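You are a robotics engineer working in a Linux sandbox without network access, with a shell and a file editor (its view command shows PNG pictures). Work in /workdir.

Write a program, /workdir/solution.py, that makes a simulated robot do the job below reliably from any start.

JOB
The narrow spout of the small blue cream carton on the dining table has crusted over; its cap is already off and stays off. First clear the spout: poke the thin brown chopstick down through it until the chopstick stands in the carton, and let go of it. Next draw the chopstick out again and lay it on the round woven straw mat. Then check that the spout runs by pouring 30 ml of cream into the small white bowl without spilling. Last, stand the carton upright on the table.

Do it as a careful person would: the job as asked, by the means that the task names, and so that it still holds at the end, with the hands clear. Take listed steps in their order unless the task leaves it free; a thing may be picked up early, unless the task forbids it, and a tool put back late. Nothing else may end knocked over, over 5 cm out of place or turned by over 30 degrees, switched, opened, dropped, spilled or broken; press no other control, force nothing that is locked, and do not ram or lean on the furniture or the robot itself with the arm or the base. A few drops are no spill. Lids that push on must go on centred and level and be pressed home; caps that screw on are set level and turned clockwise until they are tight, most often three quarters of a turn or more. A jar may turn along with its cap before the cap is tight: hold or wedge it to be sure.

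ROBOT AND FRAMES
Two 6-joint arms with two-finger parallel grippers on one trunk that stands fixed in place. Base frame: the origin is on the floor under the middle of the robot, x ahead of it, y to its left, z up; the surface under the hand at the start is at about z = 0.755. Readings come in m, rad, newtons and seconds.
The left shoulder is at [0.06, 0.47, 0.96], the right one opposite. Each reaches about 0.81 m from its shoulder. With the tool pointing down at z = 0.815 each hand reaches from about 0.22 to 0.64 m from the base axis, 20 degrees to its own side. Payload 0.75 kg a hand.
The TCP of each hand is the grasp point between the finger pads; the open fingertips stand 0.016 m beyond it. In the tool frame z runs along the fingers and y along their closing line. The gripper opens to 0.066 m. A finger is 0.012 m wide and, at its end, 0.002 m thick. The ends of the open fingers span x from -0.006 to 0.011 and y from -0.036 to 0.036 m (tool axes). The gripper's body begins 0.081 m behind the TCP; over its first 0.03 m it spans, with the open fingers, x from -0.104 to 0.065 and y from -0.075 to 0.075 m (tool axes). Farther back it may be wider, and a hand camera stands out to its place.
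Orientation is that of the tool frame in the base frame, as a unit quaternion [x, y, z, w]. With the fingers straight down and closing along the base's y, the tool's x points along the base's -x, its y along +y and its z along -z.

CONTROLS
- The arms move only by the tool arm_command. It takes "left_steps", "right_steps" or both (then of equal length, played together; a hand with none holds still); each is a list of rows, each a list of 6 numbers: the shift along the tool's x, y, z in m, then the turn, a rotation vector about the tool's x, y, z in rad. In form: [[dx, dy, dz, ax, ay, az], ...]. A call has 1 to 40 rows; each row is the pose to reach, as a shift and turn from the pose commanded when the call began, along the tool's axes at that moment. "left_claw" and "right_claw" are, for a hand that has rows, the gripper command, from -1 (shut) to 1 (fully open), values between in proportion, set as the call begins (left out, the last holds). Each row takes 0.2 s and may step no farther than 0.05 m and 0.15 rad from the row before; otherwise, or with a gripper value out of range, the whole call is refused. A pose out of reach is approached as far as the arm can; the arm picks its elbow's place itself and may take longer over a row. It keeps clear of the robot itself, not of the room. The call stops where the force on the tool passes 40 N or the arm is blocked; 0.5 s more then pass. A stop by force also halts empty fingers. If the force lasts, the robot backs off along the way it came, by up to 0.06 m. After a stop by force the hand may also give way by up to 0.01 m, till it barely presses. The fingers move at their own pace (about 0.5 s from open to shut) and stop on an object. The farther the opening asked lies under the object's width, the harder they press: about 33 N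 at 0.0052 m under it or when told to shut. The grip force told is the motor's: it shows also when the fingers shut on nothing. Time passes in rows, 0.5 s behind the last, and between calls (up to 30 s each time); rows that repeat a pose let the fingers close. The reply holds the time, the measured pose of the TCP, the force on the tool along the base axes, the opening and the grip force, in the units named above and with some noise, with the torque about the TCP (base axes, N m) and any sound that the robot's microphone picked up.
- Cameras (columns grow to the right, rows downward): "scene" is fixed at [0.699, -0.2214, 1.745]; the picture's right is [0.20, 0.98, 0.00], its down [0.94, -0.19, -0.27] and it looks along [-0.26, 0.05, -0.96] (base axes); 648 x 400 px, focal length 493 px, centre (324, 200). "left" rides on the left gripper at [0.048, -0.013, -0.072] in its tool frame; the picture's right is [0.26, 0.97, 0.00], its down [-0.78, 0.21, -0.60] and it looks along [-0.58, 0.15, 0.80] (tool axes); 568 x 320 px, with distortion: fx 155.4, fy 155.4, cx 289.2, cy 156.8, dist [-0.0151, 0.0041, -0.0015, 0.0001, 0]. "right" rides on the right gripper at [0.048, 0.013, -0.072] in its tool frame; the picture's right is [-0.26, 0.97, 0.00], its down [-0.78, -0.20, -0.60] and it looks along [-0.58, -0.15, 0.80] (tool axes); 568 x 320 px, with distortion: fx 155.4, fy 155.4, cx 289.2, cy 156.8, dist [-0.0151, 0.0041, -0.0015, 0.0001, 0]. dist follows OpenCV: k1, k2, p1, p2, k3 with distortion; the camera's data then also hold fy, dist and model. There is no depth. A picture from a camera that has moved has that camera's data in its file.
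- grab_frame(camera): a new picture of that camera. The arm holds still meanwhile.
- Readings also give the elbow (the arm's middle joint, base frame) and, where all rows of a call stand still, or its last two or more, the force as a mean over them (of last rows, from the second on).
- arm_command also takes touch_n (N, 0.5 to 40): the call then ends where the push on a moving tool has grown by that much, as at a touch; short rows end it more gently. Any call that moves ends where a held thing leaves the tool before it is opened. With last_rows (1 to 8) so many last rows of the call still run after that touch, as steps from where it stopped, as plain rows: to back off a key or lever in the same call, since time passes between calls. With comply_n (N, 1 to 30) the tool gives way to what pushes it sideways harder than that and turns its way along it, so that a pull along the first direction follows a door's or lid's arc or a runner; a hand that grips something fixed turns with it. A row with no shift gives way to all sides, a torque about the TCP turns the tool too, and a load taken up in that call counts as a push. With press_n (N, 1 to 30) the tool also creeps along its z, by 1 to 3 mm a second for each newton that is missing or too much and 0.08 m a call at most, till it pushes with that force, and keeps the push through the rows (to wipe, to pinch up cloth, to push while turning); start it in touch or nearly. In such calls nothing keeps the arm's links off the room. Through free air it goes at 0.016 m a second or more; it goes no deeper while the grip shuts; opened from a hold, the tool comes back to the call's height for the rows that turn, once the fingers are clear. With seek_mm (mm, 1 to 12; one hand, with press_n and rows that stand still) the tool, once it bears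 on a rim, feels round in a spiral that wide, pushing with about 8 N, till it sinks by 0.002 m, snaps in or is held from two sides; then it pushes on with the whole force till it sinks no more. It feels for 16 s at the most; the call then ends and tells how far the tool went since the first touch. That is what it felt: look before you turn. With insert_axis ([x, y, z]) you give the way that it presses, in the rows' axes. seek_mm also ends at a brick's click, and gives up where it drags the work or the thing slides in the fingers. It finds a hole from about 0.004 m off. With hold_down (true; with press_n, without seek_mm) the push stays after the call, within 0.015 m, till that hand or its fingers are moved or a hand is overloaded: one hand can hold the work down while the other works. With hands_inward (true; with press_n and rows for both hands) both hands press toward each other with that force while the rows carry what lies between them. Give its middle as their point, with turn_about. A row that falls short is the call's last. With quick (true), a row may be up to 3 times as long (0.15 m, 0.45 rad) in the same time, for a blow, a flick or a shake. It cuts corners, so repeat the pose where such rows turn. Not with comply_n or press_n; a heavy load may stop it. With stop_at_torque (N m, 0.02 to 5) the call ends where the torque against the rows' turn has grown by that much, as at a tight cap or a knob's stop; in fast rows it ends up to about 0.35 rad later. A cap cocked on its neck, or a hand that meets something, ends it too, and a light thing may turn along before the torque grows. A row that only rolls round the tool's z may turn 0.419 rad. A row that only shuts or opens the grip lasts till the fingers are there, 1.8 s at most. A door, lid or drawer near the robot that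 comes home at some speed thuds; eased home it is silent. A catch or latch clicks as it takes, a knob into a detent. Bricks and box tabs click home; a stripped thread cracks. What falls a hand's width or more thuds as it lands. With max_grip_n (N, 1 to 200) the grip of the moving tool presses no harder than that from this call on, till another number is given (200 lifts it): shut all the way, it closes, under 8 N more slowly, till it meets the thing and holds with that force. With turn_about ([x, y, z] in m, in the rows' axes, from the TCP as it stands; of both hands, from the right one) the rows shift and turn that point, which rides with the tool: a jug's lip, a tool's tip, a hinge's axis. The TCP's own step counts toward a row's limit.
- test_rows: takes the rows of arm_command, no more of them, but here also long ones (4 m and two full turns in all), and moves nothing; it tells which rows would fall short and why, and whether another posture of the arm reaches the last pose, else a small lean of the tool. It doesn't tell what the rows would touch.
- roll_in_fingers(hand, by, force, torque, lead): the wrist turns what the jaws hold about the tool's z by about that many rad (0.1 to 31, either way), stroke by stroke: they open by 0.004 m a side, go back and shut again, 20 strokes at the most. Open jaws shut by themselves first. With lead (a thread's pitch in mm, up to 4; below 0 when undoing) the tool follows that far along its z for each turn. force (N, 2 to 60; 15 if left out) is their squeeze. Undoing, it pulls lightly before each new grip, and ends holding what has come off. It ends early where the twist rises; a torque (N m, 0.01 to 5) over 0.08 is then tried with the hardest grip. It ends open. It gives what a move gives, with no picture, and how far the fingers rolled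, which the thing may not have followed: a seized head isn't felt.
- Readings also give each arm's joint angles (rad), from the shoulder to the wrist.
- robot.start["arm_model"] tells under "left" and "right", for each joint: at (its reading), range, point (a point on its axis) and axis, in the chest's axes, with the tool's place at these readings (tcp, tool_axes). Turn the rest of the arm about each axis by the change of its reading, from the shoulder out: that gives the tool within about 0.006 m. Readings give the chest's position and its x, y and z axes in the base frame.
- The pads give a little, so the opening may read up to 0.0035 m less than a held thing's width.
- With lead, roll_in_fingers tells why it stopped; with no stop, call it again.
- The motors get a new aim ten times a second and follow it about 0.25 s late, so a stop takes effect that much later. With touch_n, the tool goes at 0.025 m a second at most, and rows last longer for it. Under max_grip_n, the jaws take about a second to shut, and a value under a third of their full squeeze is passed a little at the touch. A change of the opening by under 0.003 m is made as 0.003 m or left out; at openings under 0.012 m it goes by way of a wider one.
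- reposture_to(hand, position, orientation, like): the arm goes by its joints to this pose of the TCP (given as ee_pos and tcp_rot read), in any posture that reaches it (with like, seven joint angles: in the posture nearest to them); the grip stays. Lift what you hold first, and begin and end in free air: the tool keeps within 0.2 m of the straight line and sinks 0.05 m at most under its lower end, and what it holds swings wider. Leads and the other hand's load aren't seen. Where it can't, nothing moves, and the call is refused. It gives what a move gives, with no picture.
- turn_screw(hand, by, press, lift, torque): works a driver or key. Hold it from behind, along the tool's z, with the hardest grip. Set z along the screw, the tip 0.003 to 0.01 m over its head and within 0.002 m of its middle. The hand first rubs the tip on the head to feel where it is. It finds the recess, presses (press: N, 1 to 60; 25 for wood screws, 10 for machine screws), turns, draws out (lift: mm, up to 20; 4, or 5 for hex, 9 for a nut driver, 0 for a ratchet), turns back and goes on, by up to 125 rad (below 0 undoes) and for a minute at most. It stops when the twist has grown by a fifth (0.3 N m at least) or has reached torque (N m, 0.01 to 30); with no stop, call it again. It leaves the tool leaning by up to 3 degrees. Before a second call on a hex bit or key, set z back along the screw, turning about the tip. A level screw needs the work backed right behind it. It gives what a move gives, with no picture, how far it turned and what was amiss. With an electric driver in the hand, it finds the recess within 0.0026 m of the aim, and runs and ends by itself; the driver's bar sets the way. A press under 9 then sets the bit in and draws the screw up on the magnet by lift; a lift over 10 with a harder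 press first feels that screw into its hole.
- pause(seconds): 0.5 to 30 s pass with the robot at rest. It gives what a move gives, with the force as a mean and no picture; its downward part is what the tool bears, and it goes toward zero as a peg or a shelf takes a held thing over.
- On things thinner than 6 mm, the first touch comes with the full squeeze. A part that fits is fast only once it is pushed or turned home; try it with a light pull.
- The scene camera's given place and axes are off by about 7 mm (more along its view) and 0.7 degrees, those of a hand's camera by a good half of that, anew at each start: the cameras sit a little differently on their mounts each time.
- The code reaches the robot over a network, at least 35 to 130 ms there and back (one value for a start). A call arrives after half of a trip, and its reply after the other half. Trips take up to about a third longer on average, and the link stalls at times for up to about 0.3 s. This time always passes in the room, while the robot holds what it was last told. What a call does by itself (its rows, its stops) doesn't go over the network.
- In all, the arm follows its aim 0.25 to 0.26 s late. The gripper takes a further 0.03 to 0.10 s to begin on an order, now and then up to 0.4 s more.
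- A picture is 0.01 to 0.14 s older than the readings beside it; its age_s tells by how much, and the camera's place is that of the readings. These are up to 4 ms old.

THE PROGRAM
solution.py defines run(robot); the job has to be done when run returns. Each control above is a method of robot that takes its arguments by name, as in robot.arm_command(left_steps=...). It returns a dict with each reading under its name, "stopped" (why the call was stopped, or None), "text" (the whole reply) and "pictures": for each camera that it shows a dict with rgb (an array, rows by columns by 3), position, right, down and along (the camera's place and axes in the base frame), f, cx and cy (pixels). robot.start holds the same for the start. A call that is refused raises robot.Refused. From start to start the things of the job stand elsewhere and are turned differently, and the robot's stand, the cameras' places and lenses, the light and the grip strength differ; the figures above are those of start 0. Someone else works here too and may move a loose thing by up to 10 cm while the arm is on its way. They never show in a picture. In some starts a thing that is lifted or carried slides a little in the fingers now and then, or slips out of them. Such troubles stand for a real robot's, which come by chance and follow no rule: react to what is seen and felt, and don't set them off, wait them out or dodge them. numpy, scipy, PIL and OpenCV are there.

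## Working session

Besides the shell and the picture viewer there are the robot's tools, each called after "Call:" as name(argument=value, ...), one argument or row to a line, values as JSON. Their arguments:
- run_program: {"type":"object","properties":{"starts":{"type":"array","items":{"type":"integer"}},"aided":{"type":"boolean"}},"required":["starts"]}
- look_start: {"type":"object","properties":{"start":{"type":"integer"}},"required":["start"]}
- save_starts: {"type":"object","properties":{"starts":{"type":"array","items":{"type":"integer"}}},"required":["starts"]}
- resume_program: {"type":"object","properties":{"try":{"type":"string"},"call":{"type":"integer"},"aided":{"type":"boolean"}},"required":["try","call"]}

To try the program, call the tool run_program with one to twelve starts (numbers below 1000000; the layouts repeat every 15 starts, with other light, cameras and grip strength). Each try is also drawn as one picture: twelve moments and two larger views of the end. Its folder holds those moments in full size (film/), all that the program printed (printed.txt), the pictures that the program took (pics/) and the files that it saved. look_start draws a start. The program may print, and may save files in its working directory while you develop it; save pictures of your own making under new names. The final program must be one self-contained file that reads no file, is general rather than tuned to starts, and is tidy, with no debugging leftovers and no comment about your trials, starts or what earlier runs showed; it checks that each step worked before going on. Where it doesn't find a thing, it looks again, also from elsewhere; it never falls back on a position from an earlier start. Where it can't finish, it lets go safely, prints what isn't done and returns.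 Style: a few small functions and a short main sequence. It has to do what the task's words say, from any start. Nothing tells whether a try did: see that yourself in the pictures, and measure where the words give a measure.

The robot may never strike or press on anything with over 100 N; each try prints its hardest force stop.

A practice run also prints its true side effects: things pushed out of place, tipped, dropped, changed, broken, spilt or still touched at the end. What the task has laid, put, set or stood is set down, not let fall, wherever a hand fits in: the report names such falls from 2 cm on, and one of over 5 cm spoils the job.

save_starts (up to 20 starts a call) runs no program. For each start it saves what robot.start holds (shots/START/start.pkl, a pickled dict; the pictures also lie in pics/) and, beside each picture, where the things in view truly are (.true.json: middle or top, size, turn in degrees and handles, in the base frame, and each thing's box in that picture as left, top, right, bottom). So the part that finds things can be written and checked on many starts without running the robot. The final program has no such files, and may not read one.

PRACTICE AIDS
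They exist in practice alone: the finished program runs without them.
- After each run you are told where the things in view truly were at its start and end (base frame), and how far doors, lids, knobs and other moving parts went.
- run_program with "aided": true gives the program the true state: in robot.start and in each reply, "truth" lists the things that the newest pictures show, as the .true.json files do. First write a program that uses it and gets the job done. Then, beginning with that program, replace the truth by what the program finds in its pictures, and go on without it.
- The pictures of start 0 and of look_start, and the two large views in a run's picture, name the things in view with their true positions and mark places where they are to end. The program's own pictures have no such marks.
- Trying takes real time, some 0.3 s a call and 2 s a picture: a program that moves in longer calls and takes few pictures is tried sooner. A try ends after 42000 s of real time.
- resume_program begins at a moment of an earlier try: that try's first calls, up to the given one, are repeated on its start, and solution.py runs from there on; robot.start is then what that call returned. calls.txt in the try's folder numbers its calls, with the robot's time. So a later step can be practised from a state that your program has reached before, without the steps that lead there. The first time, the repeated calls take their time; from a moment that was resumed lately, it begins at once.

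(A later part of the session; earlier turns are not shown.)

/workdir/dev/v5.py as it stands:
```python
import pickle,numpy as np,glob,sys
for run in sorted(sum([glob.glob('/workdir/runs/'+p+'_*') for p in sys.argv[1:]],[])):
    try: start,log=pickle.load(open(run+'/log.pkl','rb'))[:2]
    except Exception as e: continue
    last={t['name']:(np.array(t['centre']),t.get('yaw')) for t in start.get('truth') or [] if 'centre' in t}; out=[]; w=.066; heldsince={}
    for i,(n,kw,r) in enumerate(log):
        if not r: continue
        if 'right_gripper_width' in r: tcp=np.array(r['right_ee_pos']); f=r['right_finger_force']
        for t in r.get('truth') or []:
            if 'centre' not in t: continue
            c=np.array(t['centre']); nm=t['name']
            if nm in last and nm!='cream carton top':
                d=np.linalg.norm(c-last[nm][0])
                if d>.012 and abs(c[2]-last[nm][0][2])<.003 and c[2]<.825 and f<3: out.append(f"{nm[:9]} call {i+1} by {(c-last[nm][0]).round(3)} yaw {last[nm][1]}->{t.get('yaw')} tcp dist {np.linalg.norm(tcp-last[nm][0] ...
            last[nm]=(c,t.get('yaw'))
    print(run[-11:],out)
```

Call:
run_program(
  starts=[41,42,43,44,32,35,45,46,47,48,49,53],
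  aided=true,
)

```text
start 41: the program ran to its end; ended at 507 s after 356 calls; force stops 0; side effects: none; picture: runs/023_start41/film.png
truly, at the start (base frame, m): chopstick middle [0.363, -0.267, 0.758], turned -27.0 degrees; cream carton top [0.53, -0.149, 0.759], turned -81.0 degrees; woven place mat middle [0.564, 0.144, 0.757], turned -29.0 degrees; heavy cream carton middle [0.53, -0.149, 0.821], turned -81.0 degrees; ramekin middle [0.648, -0.297, 0.776], turned -142.0 degrees; lid middle [0.5, -0.42, 0.76], turned 90.0 degrees
truly, at the end (base frame, m): chopstick middle [0.562, 0.155, 0.762], turned 131.0 degrees; cream carton top [0.528, -0.149, 0.759], turned -81.0 degrees; woven place mat middle [0.564, 0.144, 0.757], turned -29.0 degrees; heavy cream carton middle [0.528, -0.149, 0.821], turned -81.0 degrees; ramekin middle [0.648, -0.297, 0.776], turned -142.0 degrees; dining table top [0.55, -0.15, 0.755], turned 90.0 degrees

start 42: the program ran to its end; ended at 445 s after 337 calls; force stops 0; side effects: none; picture: runs/023_start42/film.png
truly, at the start (base frame, m): chopstick middle [0.425, -0.194, 0.758], turned 163.0 degrees; cream carton top [0.545, -0.242, 0.759], turned 90.0 degrees; woven place mat middle [0.552, 0.176, 0.757], turned -55.0 degrees; heavy cream carton middle [0.545, -0.242, 0.821], turned 90.0 degrees; ramekin middle [0.686, -0.206, 0.776], turned -77.0 degrees; dining table top [0.6, -0.1, 0.755], turned 90.0 degrees; lid middle [0.55, -0.37, 0.76], turned 90.0 degrees
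truly, at the end (base frame, m): chopstick middle [0.539, 0.157, 0.762], turned -19.0 degrees; cream carton top [0.537, -0.243, 0.759], turned 91.0 degrees; woven place mat middle [0.552, 0.176, 0.757], turned -56.0 degrees; heavy cream carton middle [0.537, -0.243, 0.821], turned 91.0 degrees; ramekin middle [0.686, -0.206, 0.776], turned -77.0 degrees; dining table top [0.6, -0.1, 0.755], turned 90.0 degrees; lid middle [0.55, -0.37, 0.76], turned 90.0 degrees

start 43: the program ran to its end; ended at 438 s after 312 calls; force stops 0; side effects: none; picture: runs/023_start43/film.png
truly, at the start (base frame, m): chopstick middle [0.462, -0.327, 0.758], turned -25.0 degrees; woven place mat middle [0.583, 0.206, 0.757], turned -170.0 degrees; heavy cream carton middle [0.596, -0.093, 0.821], turned -2.0 degrees; ramekin middle [0.709, -0.209, 0.776], turned -122.0 degrees; dining table top [0.65, -0.15, 0.755], turned 90.0 degrees; lid middle [0.6, -0.42, 0.76], turned 90.0 degrees
truly, at the end (base frame, m): chopstick middle [0.551, 0.166, 0.762], turned 151.0 degrees; cream carton top [0.59, -0.094, 0.759], turned -5.0 degrees; woven place mat middle [0.583, 0.206, 0.757], turned -170.0 degrees; heavy cream carton middle [0.59, -0.094, 0.821], turned -5.0 degrees; ramekin middle [0.709, -0.209, 0.776], turned -121.0 degrees; dining table top [0.65, -0.15, 0.755], turned 90.0 degrees; lid middle [0.6, -0.42, 0.76], turned 90.0 degrees

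start 44: the program ran to its end; ended at 428 s after 312 calls; force stops 0; side effects: none; picture: runs/023_start44/film.png
truly, at the start (base frame, m): chopstick middle [0.48, -0.311, 0.758], turned -178.0 degrees; cream carton top [0.548, -0.175, 0.759], turned 97.0 degrees; woven place mat middle [0.63, 0.089, 0.757], turned 63.0 degrees; heavy cream carton middle [0.548, -0.175, 0.821], turned 97.0 degrees; ramekin middle [0.647, -0.193, 0.776], turned -70.0 degrees; dining table top [0.6, -0.15, 0.755], turned 90.0 degrees; lid middle [0.55, -0.42, 0.76], turned 90.0 degrees
truly, at the end (base frame, m): chopstick middle [0.622, 0.081, 0.762], turned 120.0 degrees; cream carton top [0.538, -0.175, 0.759], turned 96.0 degrees; woven place mat middle [0.63, 0.089, 0.757], turned 63.0 degrees; heavy cream carton middle [0.538, -0.175, 0.821], turned 96.0 degrees; ramekin middle [0.647, -0.193, 0.776], turned -70.0 degrees; dining table top [0.6, -0.15, 0.755], turned 90.0 degrees; lid middle [0.55, -0.42, 0.76], turned 90.0 degrees

start 32: the program ran to its end; ended at 419 s after 296 calls; force stops 0; side effects: none; picture: runs/023_start32/film.png
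truly, at the start (base frame, m): chopstick middle [0.436, -0.341, 0.758], turned 167.0 degrees; cream carton top [0.377, -0.183, 0.759], turned -92.0 degrees; woven place mat middle [0.55, 0.165, 0.757], turned 7.0 degrees; heavy cream carton middle [0.377, -0.183, 0.821], turned -92.0 degrees; ramekin middle [0.611, -0.295, 0.776], turned -111.0 degrees; lid middle [0.5, -0.42, 0.76], turned 90.0 degrees
truly, at the end (base frame, m): chopstick middle [0.543, 0.149, 0.762], turned 160.0 degrees; cream carton top [0.38, -0.193, 0.759], turned -93.0 degrees; woven place mat middle [0.55, 0.165, 0.757], turned 7.0 degrees; heavy cream carton middle [0.38, -0.193, 0.821], turned -93.0 degrees; ramekin middle [0.611, -0.295, 0.776], turned -111.0 degrees; dining table top [0.55, -0.15, 0.755], turned 90.0 degrees; lid middle [0.5, -0.42, 0.76], turned 90.0 degrees

start 35: the program ran to its end; ended at 443 s after 315 calls; force stops 0; side effects: none; picture: runs/023_start35/film.png
truly, at the start (base frame, m): chopstick middle [0.426, -0.356, 0.758], turned 101.0 degrees; woven place mat middle [0.543, 0.159, 0.757], turned -114.0 degrees; heavy cream carton middle [0.626, -0.139, 0.821], turned -83.0 degrees; ramekin middle [0.574, -0.245, 0.776], turned 178.0 degrees; dining table top [0.55, -0.15, 0.755], turned 90.0 degrees; lid middle [0.5, -0.42, 0.76], turned 90.0 degrees
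truly, at the end (base frame, m): chopstick middle [0.541, 0.158, 0.762], turned -50.0 degrees; cream carton top [0.62, -0.138, 0.759], turned -84.0 degrees; woven place mat middle [0.543, 0.159, 0.757], turned -114.0 degrees; heavy cream carton middle [0.62, -0.138, 0.821], turned -84.0 degrees; ramekin middle [0.574, -0.245, 0.776], turned 178.0 degrees; dining table top [0.55, -0.15, 0.755], turned 90.0 degrees; lid middle [0.5, -0.42, 0.76], turned 90.0 degrees

start 45: the program ran to its end; ended at 345 s after 194 calls; force stops 0; side effects: chopstick is still touched; picture: runs/023_start45/film.png
truly, at the start (base frame, m): chopstick middle [0.433, -0.293, 0.758], turned 137.0 degrees; cream carton top [0.531, -0.181, 0.759], turned 91.0 degrees; woven place mat middle [0.505, 0.043, 0.757], turned -36.0 degrees; heavy cream carton middle [0.531, -0.181, 0.821], turned 91.0 degrees; ramekin middle [0.636, -0.379, 0.776], turned -65.0 degrees; dining table top [0.6, -0.15, 0.755], turned 90.0 degrees; lid middle [0.55, -0.42, 0.76], turned 90.0 degrees
truly, at the end (base frame, m): chopstick middle [0.504, 0.051, 0.859], turned 120.0 degrees; cream carton top [0.531, -0.181, 0.759], turned 91.0 degrees; woven place mat middle [0.505, 0.043, 0.757], turned -36.0 degrees; heavy cream carton middle [0.531, -0.181, 0.821], turned 91.0 degrees; ramekin middle [0.636, -0.379, 0.776], turned -65.0 degrees; dining table top [0.6, -0.15, 0.755], turned 90.0 degrees; juice jug middle [0.847, -0.14, 0.82], turned 30.0 degrees
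172 FAILURE lay_stick the right arm has no room for its next move
173 FAILURE lay_stick the right arm has no room for its next move
174 FAILURE lay_stick the right arm has no room for its next move
175 FAILURE lay_stick the right arm has no room for its next move
176 FAILURE lay_stick the right arm has no room for its next move
177 FAILURE lay_stick the right arm has no room for its next move
178 FAILURE lay_stick the right arm has no room for its next move
179 FAILURE lay_stick the right arm has no room for its next move
180 FAILURE let_go the right arm has no room for its next move
182 FAILURE let_go the right arm has no room for its next move
184 FAILURE let_go the right arm has no room for its next move
186 FAILURE let_go the right arm has no room for its next move
188 FAILURE let_go the right arm has no room for its next move
190 FAILURE let_go the right arm has no room for its next move
192 FAILURE let_go the right arm has no room for its next move
194 FAILURE let_go the right arm has no room for its next move
Gave up: the right arm has no room for its next move. Not done: draw the chopstick out and lay it on the mat; pour 30 ml of cream into the bowl; stand the carton upright on the table

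start 46: the program ran to its end; ended at 449 s after 361 calls; force stops 0; side effects: none; picture: runs/023_start46/film.png
truly, at the start (base frame, m): chopstick middle [0.423, -0.239, 0.758], turned -177.0 degrees; cream carton top [0.63, -0.089, 0.759], turned 40.0 degrees; woven place mat middle [0.55, 0.135, 0.757], turned 144.0 degrees; heavy cream carton middle [0.63, -0.089, 0.821], turned 40.0 degrees; ramekin middle [0.631, -0.24, 0.776], turned -36.0 degrees; dining table top [0.55, -0.15, 0.755], turned 90.0 degrees; lid middle [0.5, -0.42, 0.76], turned 90.0 degrees; juice jug middle [0.797, -0.14, 0.82], turned 30.0 degrees
truly, at the end (base frame, m): chopstick middle [0.547, 0.125, 0.762], turned -20.0 degrees; cream carton top [0.609, -0.106, 0.759], turned 86.0 degrees; woven place mat middle [0.55, 0.135, 0.757], turned 144.0 degrees; heavy cream carton middle [0.609, -0.106, 0.821], turned 86.0 degrees; ramekin middle [0.631, -0.24, 0.776], turned -36.0 degrees; dining table top [0.55, -0.15, 0.755], turned 90.0 degrees; lid middle [0.5, -0.42, 0.76], turned 90.0 degrees
88 STOPPED stopped in row 11 (right hand): the held thing left the tool; the commanded pose is now the measured one
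88 FAILURE poke_spout the right arm did not arrive: stopped in row 11 (right hand): the held thing left the tool; the commanded pose is now the measur
233 STOPPED stopped in row 5 (right hand): the held thing left the tool; the commanded pose is now the measured one
233 FAILURE pour_cream the right arm did not arrive: stopped in row 5 (right hand): the held thing left the tool; the commanded pose is now the measur

start 47: the program ran to its end; ended at 497 s after 344 calls; force stops 0; side effects: none; picture: runs/023_start47/film.png
truly, at the start (base frame, m): chopstick middle [0.436, -0.341, 0.758], turned 167.0 degrees; cream carton top [0.377, -0.183, 0.759], turned -92.0 degrees; woven place mat middle [0.55, 0.165, 0.757], turned 7.0 degrees; heavy cream carton middle [0.377, -0.183, 0.821], turned -92.0 degrees; ramekin middle [0.611, -0.295, 0.776], turned -111.0 degrees; dining table top [0.55, -0.15, 0.755], turned 90.0 degrees; lid middle [0.5, -0.42, 0.76], turned 90.0 degrees
truly, at the end (base frame, m): chopstick middle [0.539, 0.154, 0.762], turned -20.0 degrees; cream carton top [0.378, -0.2, 0.759], turned -92.0 degrees; woven place mat middle [0.55, 0.165, 0.757], turned 7.0 degrees; heavy cream carton middle [0.378, -0.2, 0.821], turned -92.0 degrees; ramekin middle [0.611, -0.295, 0.776], turned -111.0 degrees; dining table top [0.55, -0.15, 0.755], turned 90.0 degrees; lid middle [0.5, -0.42, 0.76], turned 90.0 degrees
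84 FAILURE poke_spout the fingers missed the stick

start 48: the program ran to its end; ended at 517 s after 352 calls; force stops 0; side effects: none; picture: runs/023_start48/film.png
truly, at the start (base frame, m): chopstick middle [0.426, -0.323, 0.758], turned 158.0 degrees; cream carton top [0.405, -0.111, 0.759], turned -177.0 degrees; woven place mat middle [0.524, 0.1, 0.757], turned 72.0 degrees; heavy cream carton middle [0.405, -0.111, 0.821], turned -177.0 degrees; ramekin middle [0.612, -0.315, 0.776], turned -8.0 degrees; dining table top [0.55, -0.15, 0.755], turned 90.0 degrees; lid middle [0.5, -0.42, 0.76], turned 90.0 degrees
truly, at the end (base frame, m): chopstick middle [0.523, 0.098, 0.762], turned 110.0 degrees; cream carton top [0.398, -0.111, 0.759], turned -178.0 degrees; woven place mat middle [0.524, 0.1, 0.757], turned 72.0 degrees; heavy cream carton middle [0.398, -0.111, 0.821], turned -178.0 degrees; ramekin middle [0.612, -0.315, 0.776], turned -8.0 degrees; dining table top [0.55, -0.15, 0.755], turned 90.0 degrees; lid middle [0.5, -0.42, 0.76], turned 90.0 degrees
86 FAILURE poke_spout the fingers missed the stick

start 49: the program ran to its end; ended at 437 s after 321 calls; force stops 0; side effects: none; picture: runs/023_start49/film.png
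truly, at the start (base frame, m): chopstick middle [0.444, -0.207, 0.758], turned 70.0 degrees; woven place mat middle [0.583, 0.13, 0.757], turned 131.0 degrees; heavy cream carton middle [0.663, -0.183, 0.821], turned 138.0 degrees; ramekin middle [0.439, -0.332, 0.776], turned 79.0 degrees; dining table top [0.6, -0.15, 0.755], turned 90.0 degrees; lid middle [0.55, -0.42, 0.76], turned 90.0 degrees
truly, at the end (base frame, m): chopstick middle [0.577, 0.116, 0.762], turned 151.0 degrees; cream carton top [0.659, -0.187, 0.759], turned 141.0 degrees; woven place mat middle [0.582, 0.13, 0.757], turned 130.0 degrees; heavy cream carton middle [0.659, -0.187, 0.821], turned 141.0 degrees; ramekin middle [0.439, -0.332, 0.776], turned 79.0 degrees; dining table top [0.6, -0.15, 0.755], turned 90.0 degrees; lid middle [0.55, -0.42, 0.76], turned 90.0 degrees

start 53: the program ran to its end; ended at 493 s after 357 calls; force stops 0; side effects: none; picture: runs/023_start53/film.png
truly, at the start (base frame, m): chopstick middle [0.398, -0.224, 0.758], turned -5.0 degrees; cream carton top [0.454, -0.145, 0.759], turned -178.0 degrees; woven place mat middle [0.488, 0.06, 0.757], turned -133.0 degrees; heavy cream carton middle [0.454, -0.145, 0.821], turned -178.0 degrees; ramekin middle [0.643, -0.256, 0.776], turned 17.0 degrees; dining table top [0.55, -0.1, 0.755], turned 90.0 degrees; lid middle [0.5, -0.37, 0.76], turned 90.0 degrees
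truly, at the end (base frame, m): chopstick middle [0.493, 0.065, 0.762], turned 120.0 degrees; cream carton top [0.455, -0.152, 0.759], turned -179.0 degrees; woven place mat middle [0.488, 0.06, 0.757], turned -133.0 degrees; heavy cream carton middle [0.455, -0.152, 0.821], turned -179.0 degrees; ramekin middle [0.643, -0.256, 0.776], turned 17.0 degrees; dining table top [0.55, -0.1, 0.755], turned 90.0 degrees; lid middle [0.5, -0.37, 0.76], turned 90.0 degrees
83 FAILURE poke_spout the stick has been moved
```

```bash
cd /workdir; export OMP_NUM_THREADS=1; python dev/v5.py 023 | cut -c1-420; sed -n '/poke_spout DONE/,$p' runs/023_start45/verbose.txt | head -24 | cut -c1-170; for s in 46 47 48 53; do echo == $s; sed -n '3,/watch_spout/p' runs/023_start$s/verbose.txt | grep -v "choose\|carton\|settle spout" | cut -c1-150; done; echo; sed -n '/lay_stick DONE/,/tip to/p' runs/023_start46/verbose.txt | cut -c1-150
```

```text
023_start32 []
023_start35 []
023_start41 []
023_start42 []
023_start43 []
023_start44 []
023_start45 []
023_start46 []
023_start47 ['chopstick call 77 by [-0.054 -0.025  0.   ] yaw 167.0->167.0 tcp dist 0.09']
023_start48 ['chopstick call 77 by [-0.025  0.053  0.   ] yaw 158.0->159.0 tcp dist 0.08']
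023_start49 []
023_start53 ['chopstick call 77 by [-0.045 -0.076  0.   ] yaw -5.0->-5.0 tcp dist 0.09']
138 poke_spout DONE t 258
142 settle stick 0.67 [ 0.5278 -0.1763  0.869 ] z [-0.01  0.02  1.  ] err [-1.  4. -0.] tilt 90
143 choose right cost 0.07 q [ 0.42  0.14  1.68 -2.72 -0.74 -0.78]
148 settle stick 0.61 [ 0.5277 -0.1765  0.869 ] z [0.   0.02 1.  ] err [-1.  3. -0.] tilt 90
148 choose right cost 0.07 q [ 0.41  0.15  1.67 -2.71 -0.75 -0.79]
155 settle stick 0.60 [ 0.5275 -0.1764  0.869 ] z [0.   0.02 1.  ] err [-1.  4. -0.] tilt 90
160 take stick width 0.0023
163 settle stick 0.78 [ 0.4929 -0.1879  1.0305] z [-0.22 -0.18  0.96] err [-3. 12.  4.] tilt 107
164 choose right cost 0.00 q [ 1.06  0.59  1.62 -1.32  0.43  1.59]
169 settle mat 0.73 [0.5025 0.0469 0.755 ] z [0. 0. 1.] err [-3.  4. -0.] tilt 0
172 settle stick 0.23 [0.4985 0.0463 0.8281] z [-0.84 -0.43  0.32] err [ -6.  -4. -35.] tilt 14
172 FAILURE lay_stick the right arm has no room for its next move
173 FAILURE lay_stick the right arm has no room for its next move
174 FAILURE lay_stick the right arm has no room for its next move
175 FAILURE lay_stick the right arm has no room for its next move
176 FAILURE lay_stick the right arm has no room for its next move
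177 FAILURE lay_stick the right arm has no room for its next move
178 FAILURE lay_stick the right arm has no room for its next move
179 FAILURE lay_stick the right arm has no room for its next move
180 FAILURE let_go the right arm has no room for its next move
182 FAILURE let_go the right arm has no room for its next move
184 FAILURE let_go the right arm has no room for its next move
186 FAILURE let_go the right arm has no room for its next move
188 FAILURE let_go the right arm has no room for its next move
== 46
70 settle stick 0.70 [ 0.4297 -0.2392  0.757 ] z [ 0.05 -1.    0.  ] err [ 7. -0. -1.] tilt 0
76 settle stick 0.56 [ 0.4302 -0.2392  0.7579] z [ 0.06 -1.    0.  ] err [ 7. -0. -0.] tilt 0
83 settle stick 0.41 [ 0.4302 -0.2392  0.758 ] z [ 0.06 -1.    0.  ] err [ 7. -0. -0.] tilt 0
87 take stick width 0.0046
88 STOPPED stopped in row 11 (right hand): the held thing left the tool; the commanded pose is now the measured one
88 FAILURE poke_spout the right arm did not arrive: stopped in row 11 (right hand): the held thing left the tool; the commanded pose is now the measur
94 settle stick -0.46 [ 0.4298 -0.2545  0.758 ] z [-0.06  1.    0.  ] err [-63.  29.   0.] tilt 23
94 settle stick 0.37 [ 0.4973 -0.2331  0.758 ] z [ 0.06 -1.    0.  ] err [ 4. 50.  0.] tilt 23
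101 settle stick 0.59 [ 0.4996 -0.273   0.758 ] z [ 0.04 -1.    0.  ] err [ 7. 10.  0.] tilt 23
108 settle stick 0.33 [ 0.4983 -0.2831  0.7579] z [ 0.06 -1.    0.  ] err [ 5. -0. -0.] tilt 23
108 settle stick 0.29 [ 0.5008 -0.3099  0.7581] z [ 0.04 -1.    0.  ] err [  8. -27.   0.] tilt 23
112 take stick width 0.0044
122 settle stick 0.68 [ 0.64   -0.0811  1.0242] z [ 0.   -0.04  1.  ] err [ 5. -0.  0.] tilt 92
122 watch_spout miss 0.0141 est [ 4.4  7.5 26.2] true [ 5.  8. 27.] hold [ 0.0966 -0.001   0.0217] [-0.9983 -0.0036 -0.0585]
== 47
70 settle stick 0.70 [ 0.4298 -0.3477  0.758 ] z [0.24 0.97 0.  ] err [-6. -7. -0.] tilt 0
76 settle stick 0.44 [ 0.4318 -0.3462  0.758 ] z [0.28 0.96 0.  ] err [-4. -5.  0.] tilt 0
82 settle stick -0.25 [ 0.4343 -0.3469  0.758 ] z [0.24 0.97 0.  ] err [52. 19.  0.] tilt 67
82 settle stick 0.14 [ 0.3814 -0.3687  0.7575] z [0.29 0.96 0.  ] err [-1. -3. -0.] tilt 67
82 settle stick 0.29 [ 0.3058 -0.58    0.7582] z [ 0. -1.  0.] err [ -76. -214.    0.] tilt 67
82 settle stick -0.17 [ 0.3621 -0.191   0.865 ] z [ 0.23 -0.15  0.96] err [-20. 175. 107.] tilt 67
84 FAILURE poke_spout the fingers missed the stick
91 settle stick -0.30 [ 0.4362 -0.306   0.758 ] z [0.2  0.98 0.  ] err [54. 60. -0.] tilt 67
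91 settle stick 0.26 [ 0.3884 -0.3234  0.758 ] z [0.26 0.97 0.  ] err [ 6. 43.  0.] tilt 67
97 settle stick 0.46 [ 0.389  -0.3235  0.758 ] z [0.27 0.96 0.  ] err [ 7. 42.  0.] tilt 67
104 settle stick 0.20 [ 0.3891 -0.3236  0.7581] z [0.27 0.96 0.  ] err [ 7. 42.  0.] tilt 67
104 settle stick 0.27 [ 0.3715 -0.3867  0.7584] z [0.27 0.96 0.  ] err [-10. -21.   0.] tilt 67
104 settle stick 0.08 [ 0.3748 -0.1954  0.8682] z [0.12 0.01 0.99] err [ -7. 171. 110.] tilt 67
109 take stick width 0.0044
119 settle stick 0.60 [ 0.3738 -0.1846  1.0768] z [ 0.02 -0.02  1.  ] err [ -4.  -5. -10.] tilt 92
119 watch_spout miss 0.0077 est [ 1.   3.7 78.8] true [ 1.  3. 90.] hold [0.0446 0.0013 0.0186] [-0.9995 -0.0011 -0.0325]
== 48
70 settle stick 0.43 [ 0.4294 -0.3201  0.758 ] z [0.36 0.93 0.  ] err [3. 3. 0.] tilt 0
76 settle stick 0.44 [ 0.4302 -0.3225  0.758 ] z [0.33 0.94 0.  ] err [4. 0. 0.] tilt 0
83 settle stick -0.30 [ 0.417  -0.3603  0.758 ] z [0.33 0.94 0.  ] err [ 16. -90.   0.] tilt 67
83 settle stick 0.13 [ 0.3747 -0.3392  0.758 ] z [0.36 0.93 0.  ] err [-26. -69.   0.] tilt 67
83 settle stick 0.13 [ 0.3747 -0.3392  0.758 ] z [0.36 0.93 0.  ] err [-26. -69.   0.] tilt 67
83 settle stick 0.03 [ 0.3955 -0.1092  0.8653] z [0.19 0.19 0.96] err [ -5. 161. 107.] tilt 67
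86 FAILURE poke_spout the fingers missed the stick
93 settle stick -0.45 [ 0.417  -0.3603  0.758 ] z [0.33 0.94 0.  ] err [ 16. -90.   0.] tilt 67
93 settle stick 0.30 [ 0.3764 -0.3378  0.7579] z [0.36 0.93 0.  ] err [-25. -68.  -0.] tilt 67
99 settle stick 0.20 [ 0.3907 -0.3005  0.758 ] z [0.35 0.94 0.  ] err [-10. -31.  -0.] tilt 67
99 settle stick 0.39 [ 0.403  -0.2688  0.758 ] z [0.35 0.94 0.  ] err [ 2.  1. -0.] tilt 67
105 settle stick 0.20 [ 0.4029 -0.2687  0.758 ] z [0.36 0.93 0.  ] err [ 2.  1. -0.] tilt 67
105 settle stick 0.23 [ 0.4032 -0.2686  0.758 ] z [0.35 0.94 0.  ] err [ 2.  1. -0.] tilt 67
110 take stick width 0.0044
120 settle stick 0.83 [ 0.4075 -0.1101  1.0268] z [0.02 0.01 1.  ] err [ 1.  1. -2.] tilt 91
120 watch_spout miss 0.0020 est [ 0.7  0.7 28.8] true [ 1.  0. 31.] hold [ 0.089  -0.0003  0.013 ] [-0.9999  0.0101 -0.011 ]
== 53
70 settle stick 0.33 [ 0.3957 -0.2226  0.7577] z [0.09 1.   0.  ] err [-2.  1. -0.] tilt 0
70 settle stick 0.24 [ 0.4019 -0.231   0.758 ] z [0.17 0.99 0.  ] err [ 4. -7.  0.] tilt 0
70 settle stick -0.40 [ 0.4579 -0.1461  0.8686] z [-0.05  0.08  1.  ] err [ 60.  78. 111.] tilt 0
76 settle stick 0.30 [ 0.3955 -0.2226  0.7578] z [0.09 1.   0.  ] err [-2.  1. -0.] tilt 0
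76 settle stick 0.26 [ 0.396  -0.2206  0.7577] z [0.09 1.   0.  ] err [-2.  3. -0.] tilt 0
76 settle stick -0.29 [ 0.446  -0.1445  0.8644] z [0.21 0.21 0.96] err [ 48.  79. 106.] tilt 0
83 settle stick -0.42 [ 0.391  -0.2483  0.758 ] z [0.11 0.99 0.  ] err [38. 52.  0.] tilt 67
83 settle stick 0.32 [ 0.351  -0.298   0.7577] z [0.08 1.   0.  ] err [-2.  2. -0.] tilt 67
83 settle stick -0.29 [ 0.4456 -0.1363  0.8646] z [-0.19 -0.21  0.96] err [ 93. 164. 107.] tilt 67
83 FAILURE poke_spout the stick has been moved
90 settle stick 0.09 [ 0.3507 -0.2959  0.7579] z [0.09 1.   0.  ] err [-2.  4. -0.] tilt 67
90 settle stick 0.14 [ 0.3511 -0.294   0.7578] z [0.09 1.   0.  ] err [-2.  6. -0.] tilt 67
90 settle stick 0.14 [ 0.3511 -0.294   0.7578] z [0.09 1.   0.  ] err [-2.  6. -0.] tilt 67
90 settle stick -0.18 [ 0.4446 -0.1439  0.8646] z [0.21 0.21 0.96] err [ 92. 156. 107.] tilt 67
94 settle stick 0.34 [ 0.3507 -0.2979  0.7582] z [0.09 1.   0.  ] err [-2.  2.  0.] tilt 67
94 settle stick 0.36 [ 0.3508 -0.296   0.758 ] z [0.09 1.   0.  ] err [-2.  4.  0.] tilt 67
100 settle stick 0.48 [ 0.3507 -0.2979  0.7582] z [0.09 1.   0.  ] err [-2.  2.  0.] tilt 67
106 settle stick 0.24 [ 0.3505 -0.2939  0.7578] z [0.09 1.   0.  ] err [-2.  6. -0.] tilt 67
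106 settle stick 0.27 [ 0.3509 -0.292   0.7579] z [0.09 1.   0.  ] err [-2.  8. -0.] tilt 67
111 take stick width 0.0045
121 settle stick 0.71 [ 0.4548 -0.1443  1.0331] z [0.04 0.02 1.  ] err [-3.  2. -1.] tilt 92
121 watch_spout miss 0.0031 est [ 3.4 -0.1 35.1] true [ 4. -1. 37.] hold [ 0.083  -0.0015  0.0152] [-1.     -0.006   0.0003]

207 lay_stick DONE t 294
211 settle carton 0.66 [ 0.6355 -0.0896  0.755 ] z [0. 0. 1.] err [ 6. -1.  1.] tilt 0
215 settle bowl 0.91 [ 0.638  -0.2406  0.755 ] z [0. 0. 1.] err [ 7. -1. -0.] tilt 0
216 choose right cost 0.10 q [0.52 0.6  1.7  2.78 0.51 0.25]
221 settle carton 0.66 [ 0.6355 -0.0894  0.755 ] z [0. 0. 1.] err [ 6. -0.  1.] tilt 0
221 choose right cost 0.10 q [0.53 0.6  1.71 2.83 0.51 0.22]
228 settle carton 0.55 [ 0.635  -0.0889  0.755 ] z [0. 0. 1.] err [5. 0. 1.] tilt 0
233 STOPPED stopped in row 5 (right hand): the held thing left the tool; the commanded pose is now the measured one
233 FAILURE pour_cream the right arm did not arrive: stopped in row 5 (right hand): the held thing left the tool; the commanded pose is now the measur
240 settle carton 0.11 [ 0.6346 -0.0919  0.755 ] z [0. 0. 1.] err [  7. -10.  -0.] tilt 0
240 settle carton 0.42 [ 0.6357 -0.0846  0.755 ] z [0. 0. 1.] err [ 8. -3. -0.] tilt 0
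244 settle bowl 0.85 [ 0.638  -0.2408  0.755 ] z [0. 0. 1.] err [ 7. -1. -0.] tilt 0
245 choose right cost 0.10 q [0.42 0.65 1.61 2.23 0.61 0.67]
251 settle carton 0.60 [ 0.6342 -0.083   0.755 ] z [0. 0. 1.] err [ 6. -1.  1.] tilt 0
251 choose right cost 0.10 q [0.44 0.64 1.63 2.29 0.59 0.62]
257 settle carton 0.55 [ 0.6339 -0.0831  0.755 ] z [0. 0. 1.] err [ 6. -1.  1.] tilt 0
262 take carton width 0.0538
266 settle bowl 0.84 [ 0.6379 -0.2407  0.755 ] z [0. 0. 1.] err [ 7. -1. -0.] tilt 0
268 choose right cost 0.30 q [0.49 0.83 1.34 2.22 0.49 0.74]
273 settle bowl 0.89 [ 0.6378 -0.2404  0.755 ] z [0. 0. 1.] err [ 7. -0. -0.] tilt 0
275 settle carton 0.31 [ 0.7082 -0.3221  0.8068] z [-0.01 -0.01  1.  ] err [ 5.  0. -2.] tilt 1
275 choose right cost 0.21 q [-0.04  0.96  1.01  1.44  1.06  1.26]
280 settle bowl 0.90 [ 0.6376 -0.2405  0.755 ] z [0. 0. 1.] err [ 7. -0. -0.] tilt 0
282 settle carton 0.25 [ 0.7207 -0.303   0.8005] z [-0.   -0.01  1.  ] err [ 6.  2. -2.] tilt 1
282 choose right cost 0.21 q [0.05 0.87 1.2  1.65 0.74 1.16]
289 settle carton 0.20 [ 0.7329 -0.32    0.8041] z [-0.68  0.6   0.42] err [12.  1. -3.] tilt 66
289 tip to 66.0 is 65.1 ml 0.0 t 363
```

View /workdir/runs/023_start45/film.png

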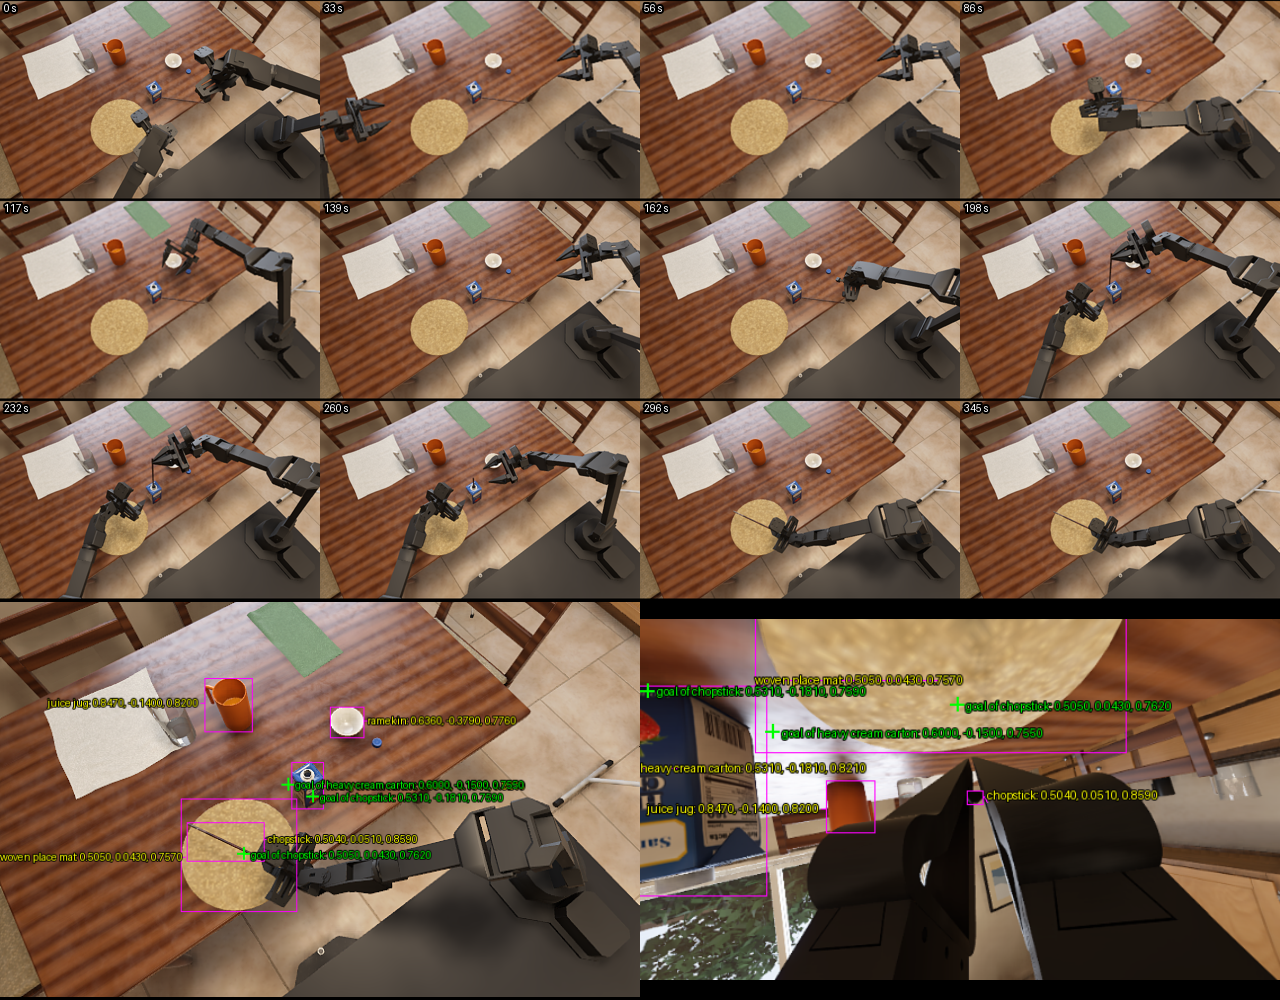

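```bash
cd /workdir && ls && wc -l src/*
```

```text
build.sh
dev
m.png
ov.py
ov0.png
ov12.png
ov18.png
ov6.png
pics
runs
shots
solution.py
src
start0
  253 src/a_base.py
  213 src/b_vision.py
  235 src/c_cell.py
  415 src/d_job.py
 1116 total
```

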